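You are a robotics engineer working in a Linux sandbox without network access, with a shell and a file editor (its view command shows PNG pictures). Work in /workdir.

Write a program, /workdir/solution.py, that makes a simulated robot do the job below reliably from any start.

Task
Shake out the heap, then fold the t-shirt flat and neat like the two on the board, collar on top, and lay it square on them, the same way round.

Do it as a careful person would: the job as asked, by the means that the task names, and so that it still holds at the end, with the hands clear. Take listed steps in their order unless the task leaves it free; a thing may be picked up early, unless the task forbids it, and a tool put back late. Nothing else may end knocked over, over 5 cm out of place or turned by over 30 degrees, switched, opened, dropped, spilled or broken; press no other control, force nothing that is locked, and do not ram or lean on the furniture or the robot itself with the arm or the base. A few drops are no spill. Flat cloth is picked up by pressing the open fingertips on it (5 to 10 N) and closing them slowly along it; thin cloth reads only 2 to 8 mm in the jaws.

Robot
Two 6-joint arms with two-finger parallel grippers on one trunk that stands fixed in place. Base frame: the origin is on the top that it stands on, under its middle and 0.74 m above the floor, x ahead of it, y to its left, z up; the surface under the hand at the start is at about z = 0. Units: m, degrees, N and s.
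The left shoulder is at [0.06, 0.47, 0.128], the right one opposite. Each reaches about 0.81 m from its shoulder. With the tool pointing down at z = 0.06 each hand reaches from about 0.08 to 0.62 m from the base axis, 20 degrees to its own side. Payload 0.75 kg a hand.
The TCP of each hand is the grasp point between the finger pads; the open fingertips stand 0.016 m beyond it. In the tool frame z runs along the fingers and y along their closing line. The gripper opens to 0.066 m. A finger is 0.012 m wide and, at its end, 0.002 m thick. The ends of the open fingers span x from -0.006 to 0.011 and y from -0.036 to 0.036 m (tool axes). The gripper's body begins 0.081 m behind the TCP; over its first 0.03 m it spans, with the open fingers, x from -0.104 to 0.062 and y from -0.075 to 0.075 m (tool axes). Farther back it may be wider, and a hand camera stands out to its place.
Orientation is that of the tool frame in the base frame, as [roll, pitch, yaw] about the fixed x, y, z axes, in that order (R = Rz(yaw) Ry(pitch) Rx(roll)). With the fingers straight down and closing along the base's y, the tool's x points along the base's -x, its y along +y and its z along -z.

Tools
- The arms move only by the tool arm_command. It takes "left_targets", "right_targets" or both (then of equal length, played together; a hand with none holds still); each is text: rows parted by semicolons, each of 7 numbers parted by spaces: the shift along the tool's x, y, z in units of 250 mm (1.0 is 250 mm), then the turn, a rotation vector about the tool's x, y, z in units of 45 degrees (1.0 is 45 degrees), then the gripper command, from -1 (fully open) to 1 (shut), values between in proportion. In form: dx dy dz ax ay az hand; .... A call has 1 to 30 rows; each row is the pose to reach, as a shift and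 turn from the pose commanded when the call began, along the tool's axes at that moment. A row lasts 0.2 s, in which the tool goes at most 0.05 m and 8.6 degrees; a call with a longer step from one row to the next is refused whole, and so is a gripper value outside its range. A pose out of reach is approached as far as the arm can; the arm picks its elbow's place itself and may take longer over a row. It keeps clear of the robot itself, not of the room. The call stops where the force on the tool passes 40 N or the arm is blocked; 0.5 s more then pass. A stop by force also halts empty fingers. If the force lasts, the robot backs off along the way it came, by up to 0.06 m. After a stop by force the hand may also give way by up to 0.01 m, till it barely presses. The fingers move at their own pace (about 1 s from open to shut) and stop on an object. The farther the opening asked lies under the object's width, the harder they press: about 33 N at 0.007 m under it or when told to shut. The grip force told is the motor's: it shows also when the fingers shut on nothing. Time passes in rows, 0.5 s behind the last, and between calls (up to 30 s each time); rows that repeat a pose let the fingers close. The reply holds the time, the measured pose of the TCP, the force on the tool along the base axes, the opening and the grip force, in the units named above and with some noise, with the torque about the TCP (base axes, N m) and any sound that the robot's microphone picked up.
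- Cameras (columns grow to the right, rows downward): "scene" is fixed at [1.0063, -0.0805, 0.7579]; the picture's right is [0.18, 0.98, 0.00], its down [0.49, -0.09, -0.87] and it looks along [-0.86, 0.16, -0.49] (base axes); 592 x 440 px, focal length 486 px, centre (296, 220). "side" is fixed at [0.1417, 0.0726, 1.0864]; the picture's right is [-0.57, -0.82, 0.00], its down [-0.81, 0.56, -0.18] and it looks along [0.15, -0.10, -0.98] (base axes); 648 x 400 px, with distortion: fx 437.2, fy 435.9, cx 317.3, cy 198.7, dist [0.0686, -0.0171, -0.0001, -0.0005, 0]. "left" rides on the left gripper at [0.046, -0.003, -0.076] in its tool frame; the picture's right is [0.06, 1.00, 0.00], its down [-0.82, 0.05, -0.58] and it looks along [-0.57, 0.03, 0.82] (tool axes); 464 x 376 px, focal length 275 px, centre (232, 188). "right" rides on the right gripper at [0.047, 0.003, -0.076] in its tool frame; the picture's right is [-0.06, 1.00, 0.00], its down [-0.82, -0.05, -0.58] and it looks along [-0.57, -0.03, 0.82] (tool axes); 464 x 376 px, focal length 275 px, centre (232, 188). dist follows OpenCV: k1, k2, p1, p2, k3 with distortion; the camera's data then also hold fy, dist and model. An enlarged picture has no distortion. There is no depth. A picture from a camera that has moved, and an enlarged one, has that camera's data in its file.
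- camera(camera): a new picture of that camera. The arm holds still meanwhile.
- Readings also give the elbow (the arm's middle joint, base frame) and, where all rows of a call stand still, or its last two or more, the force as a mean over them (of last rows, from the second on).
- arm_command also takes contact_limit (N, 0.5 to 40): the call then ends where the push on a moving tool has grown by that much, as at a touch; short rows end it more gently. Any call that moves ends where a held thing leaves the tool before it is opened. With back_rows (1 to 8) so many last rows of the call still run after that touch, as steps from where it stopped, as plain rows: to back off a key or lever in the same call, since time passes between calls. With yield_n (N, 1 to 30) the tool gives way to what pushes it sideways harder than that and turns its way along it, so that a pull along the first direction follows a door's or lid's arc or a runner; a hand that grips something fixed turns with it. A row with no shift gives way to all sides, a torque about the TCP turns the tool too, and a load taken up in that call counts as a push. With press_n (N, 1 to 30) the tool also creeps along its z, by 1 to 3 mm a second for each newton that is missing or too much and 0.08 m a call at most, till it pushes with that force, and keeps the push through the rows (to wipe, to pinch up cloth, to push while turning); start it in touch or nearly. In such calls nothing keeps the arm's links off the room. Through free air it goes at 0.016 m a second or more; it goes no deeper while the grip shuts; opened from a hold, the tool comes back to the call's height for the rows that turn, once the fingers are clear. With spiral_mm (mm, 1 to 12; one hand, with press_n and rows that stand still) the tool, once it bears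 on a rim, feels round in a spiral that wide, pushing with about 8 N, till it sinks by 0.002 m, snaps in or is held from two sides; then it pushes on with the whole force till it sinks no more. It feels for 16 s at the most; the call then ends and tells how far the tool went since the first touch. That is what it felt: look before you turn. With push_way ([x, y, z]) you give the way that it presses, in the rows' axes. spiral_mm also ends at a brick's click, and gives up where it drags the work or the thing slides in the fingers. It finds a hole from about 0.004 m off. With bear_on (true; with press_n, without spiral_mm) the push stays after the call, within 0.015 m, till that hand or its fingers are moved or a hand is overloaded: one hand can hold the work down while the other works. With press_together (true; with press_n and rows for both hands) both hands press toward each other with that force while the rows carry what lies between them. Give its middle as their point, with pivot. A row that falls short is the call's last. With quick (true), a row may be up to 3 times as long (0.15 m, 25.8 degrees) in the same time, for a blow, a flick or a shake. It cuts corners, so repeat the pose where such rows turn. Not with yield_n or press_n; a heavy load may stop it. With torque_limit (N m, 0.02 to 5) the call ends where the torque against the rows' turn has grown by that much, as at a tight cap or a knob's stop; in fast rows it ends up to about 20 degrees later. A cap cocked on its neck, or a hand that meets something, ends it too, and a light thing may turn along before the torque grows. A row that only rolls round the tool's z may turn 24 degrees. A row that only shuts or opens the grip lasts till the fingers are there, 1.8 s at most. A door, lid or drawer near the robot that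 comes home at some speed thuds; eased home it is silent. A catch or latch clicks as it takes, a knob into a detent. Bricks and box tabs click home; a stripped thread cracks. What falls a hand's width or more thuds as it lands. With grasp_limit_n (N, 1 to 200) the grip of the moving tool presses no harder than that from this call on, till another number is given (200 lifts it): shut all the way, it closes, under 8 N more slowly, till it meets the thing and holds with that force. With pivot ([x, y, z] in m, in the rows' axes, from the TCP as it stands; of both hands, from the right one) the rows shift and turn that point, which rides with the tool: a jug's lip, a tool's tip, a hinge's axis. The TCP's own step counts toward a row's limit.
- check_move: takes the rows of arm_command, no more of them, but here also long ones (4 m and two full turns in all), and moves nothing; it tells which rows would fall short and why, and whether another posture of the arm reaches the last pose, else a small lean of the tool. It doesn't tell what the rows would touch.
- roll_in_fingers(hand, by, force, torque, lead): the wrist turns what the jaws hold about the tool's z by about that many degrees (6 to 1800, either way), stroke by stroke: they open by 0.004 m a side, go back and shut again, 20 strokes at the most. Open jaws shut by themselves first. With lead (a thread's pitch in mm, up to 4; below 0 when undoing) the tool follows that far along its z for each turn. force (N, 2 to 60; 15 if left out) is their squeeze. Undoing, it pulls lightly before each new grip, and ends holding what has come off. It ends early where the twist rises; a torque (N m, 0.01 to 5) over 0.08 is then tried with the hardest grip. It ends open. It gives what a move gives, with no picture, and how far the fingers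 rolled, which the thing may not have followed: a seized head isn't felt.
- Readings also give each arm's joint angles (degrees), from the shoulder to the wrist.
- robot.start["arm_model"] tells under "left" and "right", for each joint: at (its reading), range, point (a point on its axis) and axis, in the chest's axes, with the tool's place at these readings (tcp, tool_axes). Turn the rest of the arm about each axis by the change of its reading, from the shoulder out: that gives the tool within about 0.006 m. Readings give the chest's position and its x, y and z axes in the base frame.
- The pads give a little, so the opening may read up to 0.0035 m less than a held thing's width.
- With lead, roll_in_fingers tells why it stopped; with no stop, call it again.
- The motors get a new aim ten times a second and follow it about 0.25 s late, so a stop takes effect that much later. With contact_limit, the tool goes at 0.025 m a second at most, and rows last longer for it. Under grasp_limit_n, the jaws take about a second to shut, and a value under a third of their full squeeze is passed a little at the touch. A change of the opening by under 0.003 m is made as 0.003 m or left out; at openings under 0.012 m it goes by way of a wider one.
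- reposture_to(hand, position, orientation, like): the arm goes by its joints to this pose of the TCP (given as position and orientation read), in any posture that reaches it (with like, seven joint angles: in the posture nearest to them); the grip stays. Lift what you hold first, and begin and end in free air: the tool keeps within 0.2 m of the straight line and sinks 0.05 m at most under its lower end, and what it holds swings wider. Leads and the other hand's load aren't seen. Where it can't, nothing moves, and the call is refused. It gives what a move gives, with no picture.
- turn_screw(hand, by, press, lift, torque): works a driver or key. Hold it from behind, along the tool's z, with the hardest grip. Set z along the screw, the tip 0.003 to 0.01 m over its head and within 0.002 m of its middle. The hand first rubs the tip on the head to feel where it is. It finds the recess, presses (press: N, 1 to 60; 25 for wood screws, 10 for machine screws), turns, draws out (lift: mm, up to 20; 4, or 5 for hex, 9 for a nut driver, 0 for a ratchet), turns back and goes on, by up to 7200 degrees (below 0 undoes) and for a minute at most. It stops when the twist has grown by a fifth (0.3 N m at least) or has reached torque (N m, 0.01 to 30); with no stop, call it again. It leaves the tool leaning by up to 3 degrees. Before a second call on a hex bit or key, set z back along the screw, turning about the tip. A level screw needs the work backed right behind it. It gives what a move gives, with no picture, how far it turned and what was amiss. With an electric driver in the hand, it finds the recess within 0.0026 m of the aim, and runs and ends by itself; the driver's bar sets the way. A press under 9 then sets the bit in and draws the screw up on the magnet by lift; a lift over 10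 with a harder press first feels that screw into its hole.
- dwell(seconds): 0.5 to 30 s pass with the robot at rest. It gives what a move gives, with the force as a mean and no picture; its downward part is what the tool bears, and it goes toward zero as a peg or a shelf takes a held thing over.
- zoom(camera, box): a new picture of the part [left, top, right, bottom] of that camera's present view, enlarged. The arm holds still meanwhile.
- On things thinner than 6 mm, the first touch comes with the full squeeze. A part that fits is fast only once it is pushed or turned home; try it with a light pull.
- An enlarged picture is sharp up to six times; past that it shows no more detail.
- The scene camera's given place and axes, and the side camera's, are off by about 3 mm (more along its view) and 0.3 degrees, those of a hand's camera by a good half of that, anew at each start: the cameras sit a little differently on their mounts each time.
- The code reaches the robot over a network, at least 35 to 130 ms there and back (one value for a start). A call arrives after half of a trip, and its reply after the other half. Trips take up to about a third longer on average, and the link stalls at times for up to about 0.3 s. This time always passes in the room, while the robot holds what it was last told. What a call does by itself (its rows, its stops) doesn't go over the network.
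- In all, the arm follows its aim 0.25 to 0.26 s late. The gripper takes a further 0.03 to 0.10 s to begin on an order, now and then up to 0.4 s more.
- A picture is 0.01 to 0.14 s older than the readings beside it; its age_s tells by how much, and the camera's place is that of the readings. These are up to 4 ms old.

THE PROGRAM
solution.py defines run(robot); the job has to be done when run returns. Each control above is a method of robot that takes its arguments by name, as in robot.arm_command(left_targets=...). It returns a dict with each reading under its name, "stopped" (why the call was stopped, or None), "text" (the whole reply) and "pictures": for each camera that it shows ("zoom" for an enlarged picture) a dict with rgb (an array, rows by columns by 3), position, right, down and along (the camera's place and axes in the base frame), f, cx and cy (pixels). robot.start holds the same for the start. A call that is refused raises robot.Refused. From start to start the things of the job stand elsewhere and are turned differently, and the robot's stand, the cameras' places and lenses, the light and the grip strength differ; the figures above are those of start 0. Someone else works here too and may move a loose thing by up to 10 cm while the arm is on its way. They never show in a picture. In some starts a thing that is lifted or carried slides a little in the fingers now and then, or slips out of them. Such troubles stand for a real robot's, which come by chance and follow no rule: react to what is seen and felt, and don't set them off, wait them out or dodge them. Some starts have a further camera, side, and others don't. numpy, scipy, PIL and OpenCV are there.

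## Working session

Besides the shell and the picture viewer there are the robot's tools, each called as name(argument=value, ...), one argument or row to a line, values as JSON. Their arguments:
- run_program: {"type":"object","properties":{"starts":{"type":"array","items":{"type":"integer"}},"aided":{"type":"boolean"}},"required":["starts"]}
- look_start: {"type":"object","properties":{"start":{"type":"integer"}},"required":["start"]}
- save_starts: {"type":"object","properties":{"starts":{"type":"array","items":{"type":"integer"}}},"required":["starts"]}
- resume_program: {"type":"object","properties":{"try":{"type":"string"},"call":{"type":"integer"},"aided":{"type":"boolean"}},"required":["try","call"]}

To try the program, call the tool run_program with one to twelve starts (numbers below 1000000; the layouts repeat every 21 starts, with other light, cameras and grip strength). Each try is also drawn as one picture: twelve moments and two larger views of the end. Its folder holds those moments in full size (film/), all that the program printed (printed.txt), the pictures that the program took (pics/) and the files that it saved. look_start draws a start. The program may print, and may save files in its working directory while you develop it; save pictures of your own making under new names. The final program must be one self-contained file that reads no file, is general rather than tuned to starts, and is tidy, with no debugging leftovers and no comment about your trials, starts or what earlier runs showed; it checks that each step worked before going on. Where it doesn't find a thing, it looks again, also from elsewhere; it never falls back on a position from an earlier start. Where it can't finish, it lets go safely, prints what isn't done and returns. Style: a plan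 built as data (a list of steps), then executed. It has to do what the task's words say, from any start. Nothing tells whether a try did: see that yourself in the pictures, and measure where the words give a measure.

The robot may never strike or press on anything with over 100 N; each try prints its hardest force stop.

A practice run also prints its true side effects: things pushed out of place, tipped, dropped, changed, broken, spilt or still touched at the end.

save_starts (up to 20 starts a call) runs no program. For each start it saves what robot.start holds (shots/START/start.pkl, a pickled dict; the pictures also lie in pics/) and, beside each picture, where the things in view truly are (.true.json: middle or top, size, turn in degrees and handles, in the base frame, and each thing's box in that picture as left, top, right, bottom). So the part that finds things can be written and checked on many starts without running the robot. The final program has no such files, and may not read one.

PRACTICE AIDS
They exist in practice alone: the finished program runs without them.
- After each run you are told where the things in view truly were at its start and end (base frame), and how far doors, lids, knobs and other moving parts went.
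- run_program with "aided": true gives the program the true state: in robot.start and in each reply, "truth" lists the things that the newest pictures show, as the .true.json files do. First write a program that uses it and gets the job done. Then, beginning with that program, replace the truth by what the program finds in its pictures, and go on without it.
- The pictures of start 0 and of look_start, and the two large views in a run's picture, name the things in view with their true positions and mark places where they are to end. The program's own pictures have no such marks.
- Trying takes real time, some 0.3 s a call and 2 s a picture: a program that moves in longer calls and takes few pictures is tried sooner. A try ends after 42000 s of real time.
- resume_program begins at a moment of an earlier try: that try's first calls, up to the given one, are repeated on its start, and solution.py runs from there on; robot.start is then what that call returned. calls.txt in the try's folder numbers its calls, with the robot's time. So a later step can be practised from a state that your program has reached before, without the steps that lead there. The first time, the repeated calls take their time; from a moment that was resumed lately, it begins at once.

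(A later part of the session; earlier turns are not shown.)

```bash
cd /workdir; wc -l src/*.py dev/*.py sim/*.py
```

```text
   142 src/a_base.py
   208 src/b_arms.py
   137 src/c_eyes.py
   147 src/d_shape.py
   175 src/e_hands.py
   304 src/f_job.py
    12 dev/build.py
    28 dev/dry.py
    18 dev/e1.py
    27 dev/e2.py
    82 dev/e3.py
    50 dev/e4.py
   157 dev/lib0.py
    82 dev/shim.py
   353 sim/cloth.py
   269 sim/fake.py
    99 sim/h.py
   174 sim/jit.py
    21 sim/l1.py
    32 sim/l2.py
    13 sim/l3.py
    12 sim/l4.py
    71 sim/lab.py
    18 sim/mkheap.py
    18 sim/mkheap1.py
    26 sim/t1.py
     7 sim/t2.py
    30 sim/t3.py
     8 sim/whole.py
  2720 total
```

```bash
cd /workdir; cat src/a_base.py src/b_arms.py
```

```text
"""Shake out a heaped T-shirt, fold it and lay it on the pile of folded ones.

Lengths are in metres and angles in degrees, in the robot's base frame. A place on the shirt
is given as (s, t) from its middle: t runs toward the collar, s to the right of that, seen from above.
"""
import contextlib
import functools
import itertools

import cv2
import numpy as np
from scipy import ndimage, optimize
from scipy.spatial.transform import Rotation

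# The robot.
HANDS = ('left', 'right')
SHOULDER = {'left': np.array([0.06, 0.47, 0.128]), 'right': np.array([0.06, -0.47, 0.128])}
UPPER_ARM, FOREARM, HAND, FINGERTIP = 0.3058, 0.3, 0.2, 0.016
JAWS, EMPTY_JAWS, ROW_TIME = 0.066, 0.0004, 0.2
CLUTTER = 0.095  # nothing on the table stands higher
MAST = [((0, 0, 0), (0, 0, 0.05), 0.05), ((0, 0, 0.08), (-0.16, 0, 0.58), 0.032), ((-0.135, -0.04, 0.67), (-0.135, 0, 0.67), 0.075)]
HAND_BALLS = np.array([(0, -0.018, -0.01, 0.012), (0, 0.018, -0.01, 0.012), (0, -0.035, -0.056, 0.02), (0, 0.035, -0.056, 0.02),
                       (0, -0.05, -0.115, 0.028), (0, 0.05, -0.115, 0.028), (-0.077, 0, -0.115, 0.03), (0.04, 0, -0.11, 0.024),
                       (0, 0, -0.165, 0.04), (0, 0, -0.216, 0.035)])

# The shirt: half of its body, one sleeve, and the folded ones on the pile.
SIDE, HEM, COLLAR = 0.168, -0.22, 0.22
BODY = np.array([(0, HEM), (SIDE, HEM), (SIDE, 0.185), (0.054, COLLAR), (0, 0.2)])
SLEEVE = np.array([(SIDE, 0.06), (0.212, 0.035), (0.265, 0.135), (SIDE, 0.185)])
ARMHOLE = np.array([0.15, 0.125])
FOLDED, PILE_TOP = np.array([0.215, 0.244]), 0.05
INSET, PINCH = 0.02, 0.036  # a corner is pinched this far inside, from this opening

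# The map of the table: rows run along x, columns along y.
CELL, ORIGIN, CELLS = 0.0025, np.array([-0.58, -0.52]), 480
GRID = ORIGIN + CELL * np.stack(np.mgrid[:CELLS, :CELLS], -1)


class Trouble(Exception):
    """A step did not work as planned."""


class Miss(Trouble):
    """A step did not get hold of the shirt, and can simply be begun again."""


def unit(v):
    return np.asarray(v, float) / (np.linalg.norm(v, axis=-1, keepdims=True) + 1e-12)


def heading(angle):
    return np.stack([np.cos(np.radians(angle)), np.sin(np.radians(angle))], -1)


def bearing(v):
    v = np.asarray(v)
    return np.degrees(np.arctan2(v[..., 1], v[..., 0]))


def wrap(angle, period=360):
    return (angle + period / 2) % period - period / 2


def distance(a, b):
    return np.linalg.norm(np.asarray(a) - b, axis=-1)


def raised(xy, z):
    xy = np.asarray(xy, float)
    return np.concatenate([xy, np.zeros_like(xy[..., :1]) + np.asarray(z)[..., None]], -1)


def from_segment(points, a, b):
    a, along = np.asarray(a, float), np.subtract(b, a)
    share = np.clip((points - a) @ along / (along @ along + 1e-12), 0, 1)
    return distance(points, a + share[..., None] * along)


def lookup(field, xy):
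    cell = np.clip(np.rint((np.asarray(xy)[..., :2] - ORIGIN) / CELL).astype(int), 0, CELLS - 1)
    return field[cell[..., 0], cell[..., 1]]


def painted(polygon):
    cells = np.rint((np.asarray(polygon)[:, ::-1] - ORIGIN[::-1]) / CELL * 16).astype(np.int32)
    return cv2.fillPoly(np.zeros((CELLS, CELLS), np.uint8), [cells], 1, shift=4) > 0


def depth_in(mask):
    """Distance from the mask's border: positive inside, negative outside."""
    inside, outside = (cv2.distanceTransform(m.astype(np.uint8), cv2.DIST_L2, 5) for m in (mask, ~mask))
    return np.clip(np.where(mask, inside - 0.5, 0.5 - outside) * CELL, -9, 9)


def grown(mask, by):
    return depth_in(mask) > -by


def largest(mask, weight=None):
    labels, count = ndimage.label(mask)
    if not count:
        return mask
    return labels == 1 + np.argmax(ndimage.sum(mask if weight is None else weight, labels, range(1, count + 1)))


def hull(mask):
    return painted(cv2.convexHull(GRID[mask].astype(np.float32))[:, 0]) if mask.any() else mask


def area(mask):
    return mask.sum() * CELL ** 2


class Frame:
    """Places (s, t) on the table: t runs from the origin in the direction of the angle, s to the right of it."""

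    def __init__(self, origin, angle):
        self.origin, self.angle = np.array(origin, float), angle
        self.axes = heading(np.array([angle - 90, angle]))

    def place(self, local):
        return self.origin + np.asarray(local) @ self.axes

    def local(self, place):
        return (np.asarray(place) - self.origin) @ self.axes.T


def lattice(half_s, half_t, step):
    s, t = (np.linspace(-half, half, 2 * int(round(half / step)) + 1) for half in (half_s, half_t))
    return np.stack(np.meshgrid(s, t), -1).reshape(-1, 2)


def best_frame(rate, middle, angles, reach, step):
    """The best of the frames near a place, and its rating. rate is given a map from local places to rows of places."""
    origins, best = middle + lattice(reach, reach, step), (-np.inf, None)
    for angle in angles:
        ratings = rate(lambda local: origins[:, None] + Frame((0, 0), angle).place(np.reshape(local, (-1, 2))))
        if ratings.max() > best[0]:
            best = ratings.max(), Frame(origins[ratings.argmax()], angle)
    return best[1], best[0]


# Poses. A pose is the place of the fingertips, three angles and the opening of the jaws. The tilt leans
# the fingers away from their shoulder, the lean sideways, and the roll turns the hand about them.
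X, Y, Z, TILT, LEAN, ROLL, OPENING = range(7)


def pose(place, tilt=0, lean=0, roll=0, opening=0):
    return np.array([*place, tilt, lean, roll, opening], float)


def changed(old, xy=None, z=None, tilt=None, lean=None, roll=None, opening=None):
    new = old.copy()
    for part, value in zip((np.s_[:2], Z, TILT, LEAN, ROLL, OPENING), (xy, z, tilt, lean, roll, opening)):
        if value is not None:
            new[..., part] = value
    return new


def other(hand):
    return HANDS[hand == 'left']


def azimuth(hand, place):
    return bearing(np.asarray(place)[..., :2] - SHOULDER[hand][:2])


def tool_axes(hand, poses):
    angles = np.column_stack([azimuth(hand, poses), 180 - poses[:, TILT], poses[:, LEAN]])
    roll = Rotation.from_euler('z', poses[:, ROLL, None], degrees=True)
    return (Rotation.from_euler('ZYX', angles, degrees=True) * roll).as_matrix()


def poses_from(hand, tip, axes, opening):
    """The poses with the fingertips at one place and the given stack of tool axes."""
    own = Rotation.from_euler('z', -azimuth(hand, tip), degrees=True) * Rotation.from_matrix(axes)
    return np.array([pose(tip, wrap(180 - a), b, c, opening) for a, b, c in own.as_euler('YXZ', degrees=True)])


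def skeleton(hand, poses):
    """Tool axes, wrist and elbow for each pose, and whether the joints allow it."""
    axes = tool_axes(hand, poses)
    wrist = poses[:, :3] - (HAND + FINGERTIP) * axes[:, :, 2]
    arm = wrist - SHOULDER[hand]
    span = np.linalg.norm(arm, axis=1)
    out = np.linalg.norm(arm[:, :2], axis=1)
    upper = np.arctan2(out, arm[:, 2]) - np.arccos(np.clip((UPPER_ARM ** 2 + span ** 2 - FOREARM ** 2) / (2 * UPPER_ARM * span), -1, 1))
    elbow = SHOULDER[hand] + UPPER_ARM * raised(unit(arm[:, :2]) * np.sin(upper)[:, None], np.cos(upper))
    bend = np.degrees(np.arccos(np.clip((unit(wrist - elbow) * axes[:, :, 2]).sum(1), -1, 1)))
    ahead = (arm[:, :2] * heading(azimuth(hand, poses))).sum(1)
    allowed = (span < 0.59) & (span > 0.13) & (ahead > 0.08) & (abs(np.degrees(upper) + 5) < 82) & (bend < 121)
    twist = abs(poses[:, LEAN] / np.tan(np.radians(bend.clip(1))))
    return axes, wrist, elbow, allowed & (twist < 70) & (abs(poses[:, ROLL]) + twist < 165)


def balls(hand, poses):
    """The hand and its arm as balls: their centres for each pose, and their radii."""
    axes, wrist, elbow, _ = skeleton(hand, poses)
    centres = poses[:, None, :3] + np.einsum('nij,kj->nki', axes, HAND_BALLS[:, :3])
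    links = [a + (b - a) * share for a, b in ((wrist, elbow), (elbow, SHOULDER[hand])) for share in np.arange(1, 7) / 6]
    return np.concatenate([centres, np.stack(links, 1)], 1), np.r_[HAND_BALLS[:, 3], [0.033] * len(links)]


def clearance(hand, poses, room):
    """The gap that each pose leaves to the robot and to the room: maps of the distance from things, with their heights."""
    centres, radii = balls(hand, poses)
    gaps = [from_segment(centres, a, b) - radii - radius for a, b, radius in MAST]
    centres, radii = centres[:, :len(HAND_BALLS)], HAND_BALLS[:, 3]
    for shoulder in SHOULDER.values():
        gaps.append(from_segment(centres, shoulder * [1, 1, -1], shoulder) - radii - 0.075)
        gaps.append(np.maximum(distance(centres[..., :2], shoulder[:2]) - 0.115, centres[..., 2] - 0.035) - radii)
    gaps += [np.maximum(lookup(field, centres), centres[..., 2] - height) - radii for field, height in room]
    gaps.append((centres[..., 2] - radii)[:, 2:])
    return np.where(skeleton(hand, poses)[3], np.concatenate(gaps, 1).min(1), -1)


def gap_between(poses):
    """The gap between the two arms, for each pair of their poses."""
    (a, radii), (b, _) = (balls(hand, poses[hand]) for hand in HANDS)
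    squares = (a * a).sum(2)[:, :, None] + (b * b).sum(2)[:, None] - 2 * a @ b.transpose(0, 2, 1)
    return (np.sqrt(abs(squares)) - radii[:, None] - radii).min((1, 2))


def leg(poses, speed=0.25, swing=False, rows=1):
    """A stretch of a move: a pose for each moving hand, reached on a line or by a swing round its shoulder."""
    return dict(poses=poses, speed=speed, swing=swing, rows=rows)


SHARES = np.linspace(0, 1, 21)
SHIFTS = np.array([pose((0, 0, 0), tilt, lean) for tilt in range(-56, 81, 8) for lean in range(-36, 37, 12)])


def between(hand, start, end, swing):
    """Poses from start to end that bend round the mast. In a wide swing the arm draws in first, to pass the other arm."""
    poses = changed(start + (end - start) * SHARES[:, None], opening=end[OPENING])
    centre, angles = SHOULDER[hand][:2], azimuth(hand, [start, end])
    if swing and np.ptp(angles) > 15:
        first, last = distance([start[:2], end[:2]], centre)
        radii = np.interp(SHARES, (0, 0.35, 0.65, 1), (first, min(first, 0.32), min(last, 0.32), last))
        poses[:, :2] = centre + heading(np.interp(SHARES, (0.2, 0.8), angles)) * radii[:, None]
    aside = poses[:, :2] - np.column_stack([np.interp(poses[:, Z], (0.08, 0.58), (0, MAST[1][1][0])), 0 * SHARES])
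    gaps = distance(aside, 0)
    poses[:, :2] += unit(aside) * np.maximum(min(gaps[0], gaps[-1], 0.14) - gaps, 0)[:, None]
    return poses


def eased(hand, poses, rivals, room):
    """The poses, tilted and leant as little and as smoothly as it takes to keep in reach and clear of the other arm's."""
    def gaps(own, others):
        return np.minimum(clearance(hand, own, room), gap_between({hand: own, other(hand): others}) - 0.008)

    if distance(poses[0, :3], poses[-1, :3]) < 0.05:
        return poses
    plain = gaps(poses, rivals)
    if plain.min() >= min(plain[0], plain[-1], 0.012) - 0.002 and plain[-1] > -0.01:
        return poses
    trials = poses[1:, None] + SHIFTS
    trials[abs(trials[..., LEAN]) < 6, LEAN] = 0
    lack = np.clip(0.015 - gaps(trials.reshape(-1, 7), np.repeat(rivals[1:], len(SHIFTS), 0)), 0, 0.06)
    costs = 2000 * lack.reshape(len(trials), -1) + distance(SHIFTS, 0) / 50
    if plain[-1] > -0.01:
        trials[-1], costs[-1] = poses[-1], 1000 * distance(SHIFTS, 0)
    changes = (distance(SHIFTS[:, None], SHIFTS) / 12) ** 2
    totals, onward = [changes[distance(SHIFTS, 0).argmin()] + costs[0]], 0
    for cost in costs[1:]:
        totals.append((totals[-1] + changes).min(1) + cost)
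    for i in reversed(range(len(costs))):
        best = np.argmin(totals[i] + onward)
        poses[i + 1], onward = trials[i, best], changes[best]
    return poses


def path(start, legs, room):
    """The poses of each hand, row by row, from the start poses on."""
    rows = {hand: start[hand][None] for hand in HANDS}
    for stretch in legs:
        fine = {hand: between(hand, rows[hand][-1], stretch['poses'].get(hand, rows[hand][-1]), stretch['swing']) for hand in HANDS}
        step, turn = min(stretch['speed'] * ROW_TIME, 0.14), np.clip(stretch['speed'] * 50, 7.5, 22)
        effort = 1e-6
        for hand in stretch['poses']:
            poses = fine[hand] = eased(hand, fine[hand], fine[other(hand)], room)
            turns = Rotation.from_matrix(tool_axes(hand, poses))
            effort = np.maximum(effort, distance(poses[1:, :3], poses[:-1, :3]) / step)
            effort = np.maximum(effort, np.degrees((turns[1:] * turns[:-1].inv()).magnitude()) / turn)
        effort = np.r_[0, effort.cumsum()]
        count = max(stretch['rows'], int(np.ceil(effort[-1] - 0.02)))
        marks = np.arange(1, count + 1) / count * effort[-1]
        for hand in HANDS:
            rows[hand] = np.vstack([rows[hand], np.column_stack([np.interp(marks, effort, part) for part in fine[hand].T])])
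    return rows


class Arms:
    """Moves the hands along legs and keeps track of what they were told and where they are."""

    def __init__(self, robot):
        self.robot, self.reading, self.room = robot, robot.start, []
        self.aim = {hand: self.measured(hand) for hand in HANDS}
        for hand in HANDS:
            self.aim[hand][OPENING] = JAWS if self.aim[hand][OPENING] > 0.02 else 0

    def measured(self, hand):
        axes = Rotation.from_euler('xyz', self.reading[hand + '_orientation'], degrees=True).as_matrix()
        tip = self.reading[hand + '_position'] + FINGERTIP * axes[:, 2]
        return poses_from(hand, tip, axes[None], self.reading[hand + '_opening'])[0]

    def holds(self, hand):
        return self.aim[hand][OPENING] == 0 and self.reading[hand + '_opening'] > EMPTY_JAWS

    def move(self, *legs, **options):
        """Play the legs. Tells whether they ended at the touch that the options ask for."""
        rows = path(self.aim, legs, self.room)
        hands = [hand for hand in HANDS if any(hand in stretch['poses'] for stretch in legs)]
        turns = {hand: Rotation.from_matrix(tool_axes(hand, rows[hand])) for hand in hands}
        first, total = 0, len(rows['left']) - 1
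        while first < total:
            last = min(first + 30, total)
            while any((turns[hand][first:last + 1] * turns[hand][first].inv()).magnitude().max() > 2.9 for hand in hands):
                last -= 1
            if self.send({hand: rows[hand][first:last + 1] for hand in hands}, options):
                return True
            first = last
        return False

    def send(self, rows, options):
        targets, quick = {}, False
        for hand, poses in rows.items():
            axes = tool_axes(hand, poses)
            shifts = (poses[:, :3] - FINGERTIP * axes[:, :, 2] - poses[0, :3] + FINGERTIP * axes[0, :, 2]) @ axes[0]
            turns = Rotation.from_matrix(axes[0].T @ axes)
            quick |= distance(shifts[1:], shifts[:-1]).max() > 0.0495 or (turns[1:] * turns[:-1].inv()).magnitude().max() > 0.148
            table = np.column_stack([shifts / 0.25, turns.as_rotvec() * 4 / np.pi, 1 - 2 * poses[:, OPENING] / JAWS])[1:]
            targets[hand + '_targets'] = '; '.join(' '.join(f'{value:.5f}' for value in row) for row in table)
        try:
            self.reading = self.robot.arm_command(**targets, **options, **({'quick': True} if quick else {}))
        except self.robot.Refused as refusal:
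            raise Trouble(f'a move was refused: {refusal}')
        stopped = self.reading['stopped']
        short = any(distance(self.measured(hand)[:3], poses[-1, :3]) > 0.045 for hand, poses in rows.items())
        for hand, poses in rows.items():
            self.aim[hand] = poses[-1].copy()
            if stopped or short or 'press_n' in options:
                self.aim[hand][:OPENING] = self.measured(hand)[:OPENING]
        if stopped and 'contact_limit' in options:
            return True
        if stopped or (short and 'press_n' not in options):
            raise Trouble(f'a move was stopped: {stopped}' if stopped else 'a move fell short')
        return False
```

```bash
cd /workdir; cat src/c_eyes.py src/d_shape.py
```

```text
def project(picture, points):
    offset = points - np.asarray(picture['position'])
    depth = np.maximum(offset @ picture['along'], 1e-3)
    x, y = offset @ picture['right'] / depth, offset @ picture['down'] / depth
    if picture.get('dist') is not None:
        k1, k2, p1, p2, k3 = picture['dist']
        r = np.minimum(x * x + y * y, 1.5)
        scale = 1 + k1 * r + k2 * r ** 2 + k3 * r ** 3
        x, y = x * scale + 2 * p1 * x * y + p2 * (r + 2 * x * x), y * scale + p1 * (r + 2 * y * y) + 2 * p2 * x * y
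    return picture['f'] * x + picture['cx'], picture.get('fy', picture['f']) * y + picture['cy']


class Sight:
    """A picture laid out on the map at some height, with its light and tint measured against the table's."""

    def __init__(self, picture, height, robot_balls):
        self.eye, self.height = np.asarray(picture['position']), height
        rows, columns = picture['rgb'].shape[:2]
        screen = np.zeros((rows, columns), np.uint8)
        for centre, radius in robot_balls:
            depth = (centre - self.eye) @ picture['along']
            if depth > 0.02:
                cv2.circle(screen, [int(w) for w in project(picture, centre)], int(picture['f'] * (radius + 0.03) / depth), 1, -1)
        u, v = (np.clip(w - 0.5, -1, 4000).astype(np.float32) for w in project(picture, raised(GRID, height)))
        self.seen = (u > 1) & (u < columns - 2) & (v > 1) & (v < rows - 2)
        image = cv2.remap(picture['rgb'].astype(np.float32), u, v, cv2.INTER_LINEAR, borderMode=cv2.BORDER_REPLICATE)
        image = cv2.GaussianBlur(image, (0, 0), 0.8) + 4
        near = image[self.seen & (distance(GRID, 0) < 0.4)]
        white = np.median(near[near.min(1) >= np.percentile(near.min(1), 60)], 0) if len(near) else np.full(3, 150)
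        shade = np.log(image / white)
        self.light = shade.mean(2)
        self.tint = shade - self.light[..., None]
        self.strength = np.linalg.norm(self.tint, axis=2)
        dull = (self.light < -0.45) & (self.strength < 0.35)
        self.clear = self.seen & ~grown(dull & (cv2.remap(screen, u, v, cv2.INTER_NEAREST) > 0), 0.006)

    def coloured(self, tint):
        share = self.tint @ tint / (tint @ tint)
        off = np.linalg.norm(self.tint - share[..., None] * tint, axis=2)
        return self.seen & (share > 0.38) & (off < 0.45 * share * np.linalg.norm(tint)) & (self.light > -2.2)

    def bare_table(self):
        """The smooth grey surface round the robot's foot."""
        plain = self.seen & (self.strength < 0.075) & (abs(self.light + 0.08) < 0.4)
        for field, blur, limit in ((self.light, 0.9, 0.011), (self.tint[..., 0] - self.tint[..., 2], 2.0, 0.006)):
            plain &= np.hypot(*np.gradient(cv2.GaussianBlur(field, (0, 0), blur))) < limit
        labels, _ = ndimage.label(depth_in(~grown(~grown(plain, 0.003), 0.003)) > 0.014)
        return grown(np.isin(labels, labels[distance(GRID, 0) < 0.22]) & (labels > 0), 0.021)


def closed(mask, by):
    """The mask with its narrow gaps and small holes filled."""
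    labels, _ = ndimage.label(depth_in(grown(mask, by)) <= by)
    return mask | (labels == 0) | (np.bincount(labels.ravel()) * CELL ** 2 < 0.006)[labels]


def blobs(mask, least):
    labels, count = ndimage.label(mask)
    return [labels == i for i in 1 + np.flatnonzero(np.bincount(labels.ravel())[1:] * CELL ** 2 > least)]


def outline(mask):
    contours, _ = cv2.findContours(mask.astype(np.uint8), cv2.RETR_EXTERNAL, cv2.CHAIN_APPROX_NONE)
    return ORIGIN + CELL * max(contours, key=len)[:, 0, ::-1]


class View:
    """The shirt as it lies: where there is cloth, where its print shows, and where there is surely none."""

    def __init__(self, cloth, marks, known, table, height):
        self.cloth, self.marks, self.bare, self.table, self.height = cloth, marks, known & table & ~cloth, table, height
        self.middle = GRID[cloth].mean(0)


def fused(sights, masks, gap=0):
    """The first camera has its say wherever it has a clear view; the next fills in. Hidden strips are bridged."""
    mask, known = np.zeros((2, CELLS, CELLS), bool)
    for sight, own in zip(sights, masks):
        mask |= own & ~known
        known |= sight.clear
    return closed(mask | (closed(mask, 0.06) & ~known), gap) if gap else mask


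class Eyes:
    """Keeps the map of the table and finds the shirt on it."""

    def __init__(self, robot, arms):
        self.robot, self.arms = robot, arms
        self.cameras = [name for name in ('side', 'scene') if name in robot.start['pictures']]

    def sight(self, camera, height=0.005):
        body = [(centre, radius) for a, b, radius in MAST for centre in np.linspace(a, b, 14)]
        for hand in HANDS:
            centres, radii = balls(hand, self.arms.measured(hand)[None])
            body += zip(centres[0], radii)
        return Sight(self.robot.camera(camera=camera)['pictures'][camera], height, body)

    def survey(self):
        """Learn the free table, the cloth's tint and which cloth is the heap."""
        sights = [self.sight(camera) for camera in self.cameras]
        table = largest(fused(sights, [sight.bare_table() for sight in sights], 0.012) | (distance(GRID, 0) < 0.1))
        if area(table) < 0.1:
            raise Trouble('the table is not seen')
        self.top = hull(table)
        inner = depth_in(self.top) > 0.03
        vivid = np.vstack([sight.tint[inner & sight.seen & (sight.light > -1.6) & (sight.strength > 0.4)] for sight in sights])
        if len(vivid) * CELL ** 2 < 0.003:
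            raise Trouble('no cloth is seen')
        self.tint = np.median(vivid, 0)
        cloth = fused(sights, [sight.coloured(self.tint) for sight in sights])
        things = [blob for blob in blobs(closed(cloth, 0.008), 0.004) if area(blob & inner) > 0.004]
        if not things:
            raise Trouble('no heap is seen')
        heap = min(things, key=lambda blob: distance(GRID[blob].mean(0), SHOULDER['right'][:2]))
        self.elsewhere = grown(np.any([np.zeros_like(heap), *blobs(cloth & ~heap, 0.001)], 0), 0.015)
        self.table = closed(table | (grown(heap, 0.05) & self.top), 0.012) & (distance(GRID, 0) > MAST[0][2])
        self.room = depth_in(self.table)
        self.arms.room = [(self.room, CLUTTER)]
        self.sweep = depth_in(self.table | ~inner)

    def has_moved(self, view, places):
        """Whether the cloth's outline near the places is no longer the view's."""
        now, near = self.look(view.height), np.any([distance(GRID, place[:2]) < 0.1 for place in places], 0)
        differs = (now.cloth & (depth_in(view.bare) > 0.012)) | (now.bare & (depth_in(view.cloth) > 0.012))
        return area(differs & near) > 0.0015

    def look(self, height=0.005):
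        sights = [self.sight(camera, height) for camera in self.cameras]
        known = np.any([sight.clear for sight in sights], 0)
        cloth = fused(sights, [sight.coloured(self.tint) & ~self.elsewhere for sight in sights], 0.008)
        cloth = largest(cloth, cloth & self.top)
        if area(cloth) < 0.004:
            raise Trouble('the shirt is not seen')
        white = fused(sights, [sight.clear & (sight.light > -0.45) & (sight.strength < 0.2) for sight in sights])
        return View(cloth, white & (depth_in(cloth) > 0.008), known, self.table, height)


def inside(polygon, points):
    """How deep the points lie in a polygon and its mirror image."""
    contour = polygon.astype(np.float32)
    return np.array([cv2.pointPolygonTest(contour, (abs(float(s)), float(t)), True) for s, t in points])


SAMPLES = lattice(0.31, 0.29, 0.0125)
IN_BODY = inside(np.vstack([BODY, (-0.1, 0.2), (-0.1, HEM)]), SAMPLES)
IN_SLEEVE = inside(SLEEVE, SAMPLES) > 0
SLEEVE_SWING = (distance(np.column_stack([abs(SAMPLES[:, 0]), SAMPLES[:, 1]]), ARMHOLE) < 0.135) & (abs(SAMPLES[:, 0]) > 0.135)
WEIGHTS = np.select([IN_BODY > 0, IN_SLEEVE, SLEEVE_SWING, IN_BODY > -0.06], [1, 0.6, 0, -1])


class Tip:
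    """A corner of the cloth's outline: its place, the way into the cloth, and how far it stands out."""

    def __init__(self, place, inward, boldness=1.0):
        self.place, self.inward, self.boldness = place, unit(inward), boldness
        self.grip = place + INSET * self.inward


def tips(view):
    """The corners of the outline, the boldest first."""
    edge = outline(depth_in(depth_in(view.cloth) > 0.004) > -0.004)[::2]
    cloth = GRID[::2, ::2][view.cloth[::2, ::2]]
    apart = distance(edge[:, None], cloth)
    boldness = sum(0.5 - (apart < radius).sum(1) * (2 * CELL) ** 2 / (np.pi * radius ** 2) for radius in (0.04, 0.08))
    found = []
    for i in np.argsort(-boldness):
        if boldness[i] > 0.12 and all(distance(edge[i], tip.place) > 0.07 for tip in found):
            found.append(Tip(edge[i], cloth[apart[i] < 0.05].mean(0) - edge[i], boldness[i]))
    return found


class Shirt(Frame):
    """The shirt's pattern laid over a view, and how well it fits. It is sought near a frame, if one is given.
    The part that would lie in the unseen region is known to be gathered or folded in."""

    def __init__(self, view, near, unseen):
        evidence = cv2.GaussianBlur((view.cloth * 1.0 - view.bare) * ~unseen, (0, 0), 2)
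        used = WEIGHTS != 0

        def rate(place):
            return lookup(evidence, place(SAMPLES[used])) @ WEIGHTS[used] / (WEIGHTS[used] > 0).sum()

        def fitted(frame):
            frame, _ = best_frame(rate, frame.origin, frame.angle + np.arange(-15, 16, 3), 0.048, 0.012)
            return best_frame(rate, frame.origin, frame.angle + np.arange(-3, 3.1, 1), 0.009, 0.003)

        frame, rating = fitted(near or best_frame(rate, view.middle, range(0, 360, 10), 0.06, 0.02)[0])
        self.face_up = area(view.marks) > 0.0005
        self.sure = 1.0
        if near is None:
            turned, rival = fitted(Frame(frame.origin, frame.angle + 180))
            self.sure = rating - rival
            if self.face_up:
                self.sure += np.clip(2 * frame.local(GRID[view.marks].mean(0))[1], -0.1, 0.1)
            if self.sure < 0:
                frame, self.sure = turned, -self.sure
        super().__init__(frame.origin, frame.angle)
        places = self.place(SAMPLES)
        cloth, bare = lookup(view.cloth, places), lookup(view.bare, places)
        counted = ~lookup(unseen, places)
        body = (IN_BODY > 0) & counted
        self.shown = body.sum() / (IN_BODY > 0).sum() + 0.1 * (near is not None)
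        self.lacking = (bare & body).sum() / body.sum()
        self.covered = (cloth & body).sum() / body.sum()
        self.stray = (cloth & lookup(view.table, places) & counted & (IN_BODY < -0.015) & ~SLEEVE_SWING).sum() / body.sum()
        self.edge = self.local(outline(view.cloth))

    def is_open(self):
        return self.shown > 0.58 and self.lacking < 0.12 and self.covered > 0.72 and self.stray < 0.03

    def hem_corner(self, side):
        near = self.edge[np.argmax(self.edge @ (side, -1.0))]
        return Tip(self.place(near), unit((-side, 1.0)) @ self.axes)

    def sleeve_tip(self, side):
        """The end of the sleeve on that side, or what stands out most there."""
        armhole = ARMHOLE * (side, 1)
        apart = distance(self.edge, armhole)
        end = self.edge[np.argmax((self.edge - armhole) @ (2 * side, 0.25) + apart / 2 - (apart > 0.17))]
        return Tip(self.place(end), (armhole - (0.03 * side, 0.02) - end) @ self.axes)


def box(mask, angle):
    """The frame and size of the rectangle that fits a mask, turned near the angle, and how far anything sticks out of it."""
    def sides(frame):
        local = frame.local(outline(mask))
        middle, half = (local.min(0) + local.max(0)) / 2, np.ptp(local, axis=0) / 2
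        share = (local - middle) / half
        return [local[(share[:, axis] * way > 0.4) & (abs(share[:, 1 - axis]) < 0.7)] for axis in (0, 1) for way in (-1, 1)]

    frame = Frame(GRID[mask].mean(0), angle)
    for _ in range(2):
        left, right = sides(frame)[:2]
        if min(len(left), len(right)) > 8:
            frame = Frame(frame.origin, frame.angle - np.degrees(np.mean([np.polyfit(e[:, 1], e[:, 0], 1)[0] for e in (left, right)])))
    if min(map(len, sides(frame))) < 4:
        raise Trouble('the cloth is not square')
    limits = np.array([np.median(e[:, axis]) for e, axis in zip(sides(frame), (0, 0, 1, 1))]).reshape(2, 2)
    frame, size = Frame(frame.place(limits.mean(1)), frame.angle), np.ptp(limits, axis=1) + CELL
    return frame, size, (abs(frame.local(outline(mask))) - size / 2).max(0)


class Glimpse:
    """The pile as the hand camera shows it: the rays to its outline and the places of its print."""

    def __init__(self, sight, tint, fingertips, near):
        self.eye, self.pivot = sight.eye, fingertips
        red = sight.coloured(tint) & (distance(GRID, near) < 0.3)
        self.cloth = largest(closed(red, 0.012), red)
        if area(self.cloth) < 0.008:
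            raise Trouble('the pile is not seen')
        self.middle = GRID[self.cloth].mean(0)
        self.marks = GRID[(depth_in(self.cloth) > 0.008) & (sight.light > -0.45) & (sight.strength < 0.2)]
        edge = outline(self.cloth)[::2]
        edge = edge[~lookup(grown(~sight.seen | ((sight.light < -1.05) & (sight.strength < 0.25)), 0.006), edge)]
        self.rays = raised(edge, sight.height) - sight.eye

    def places(self, tilt, height):
        """Where the rays meet a level, once the hand is turned by its unknown tilt."""
        turn = Rotation.from_rotvec(tilt)
        eye, rays = self.pivot + turn.apply(self.eye - self.pivot), turn.apply(self.rays)
        return eye[:2] + rays[:, :2] * ((height - eye[2]) / rays[:, 2:])


def fit_pile(glimpses):
    """The pile's frame and size and the hand's tilt, from glimpses at different heights and places."""
    def misses(values):
        frame = Frame(values[:2], values[2])
        levels = [np.vstack([glimpse.places(values[5:], height) for glimpse in glimpses]) for height in (0.018, PILE_TOP - 0.01)]
        off = np.min([(abs(frame.local(level)) - values[3:5] / 2).max(1) for level in levels], 0)
        return np.r_[off, (values[3:5] - FOLDED) * 0.5, values[5:] * 0.1]

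    first = glimpses[0]
    middle, _, angle = cv2.minAreaRect(first.places(np.zeros(3), PILE_TOP).astype(np.float32))
    if len(first.marks) < 20:
        raise Trouble('the way round of the pile is not seen')
    away = bearing(middle - first.marks.mean(0))
    guess = [*middle, away + wrap(angle - away, 90), *FOLDED, 0, 0, 0]
    fit = optimize.least_squares(misses, guess, loss='soft_l1', f_scale=0.002, x_scale=[1, 1, 300, 1, 1, 3, 3, 3])
    if np.median(abs(fit.fun)) > 0.005 or abs(fit.x[3:5] - FOLDED).max() > 0.03:
        raise Trouble('the pile is not made out')
    return Frame(fit.x[:2], fit.x[2]), fit.x[3:5], fit.x[5:]
```

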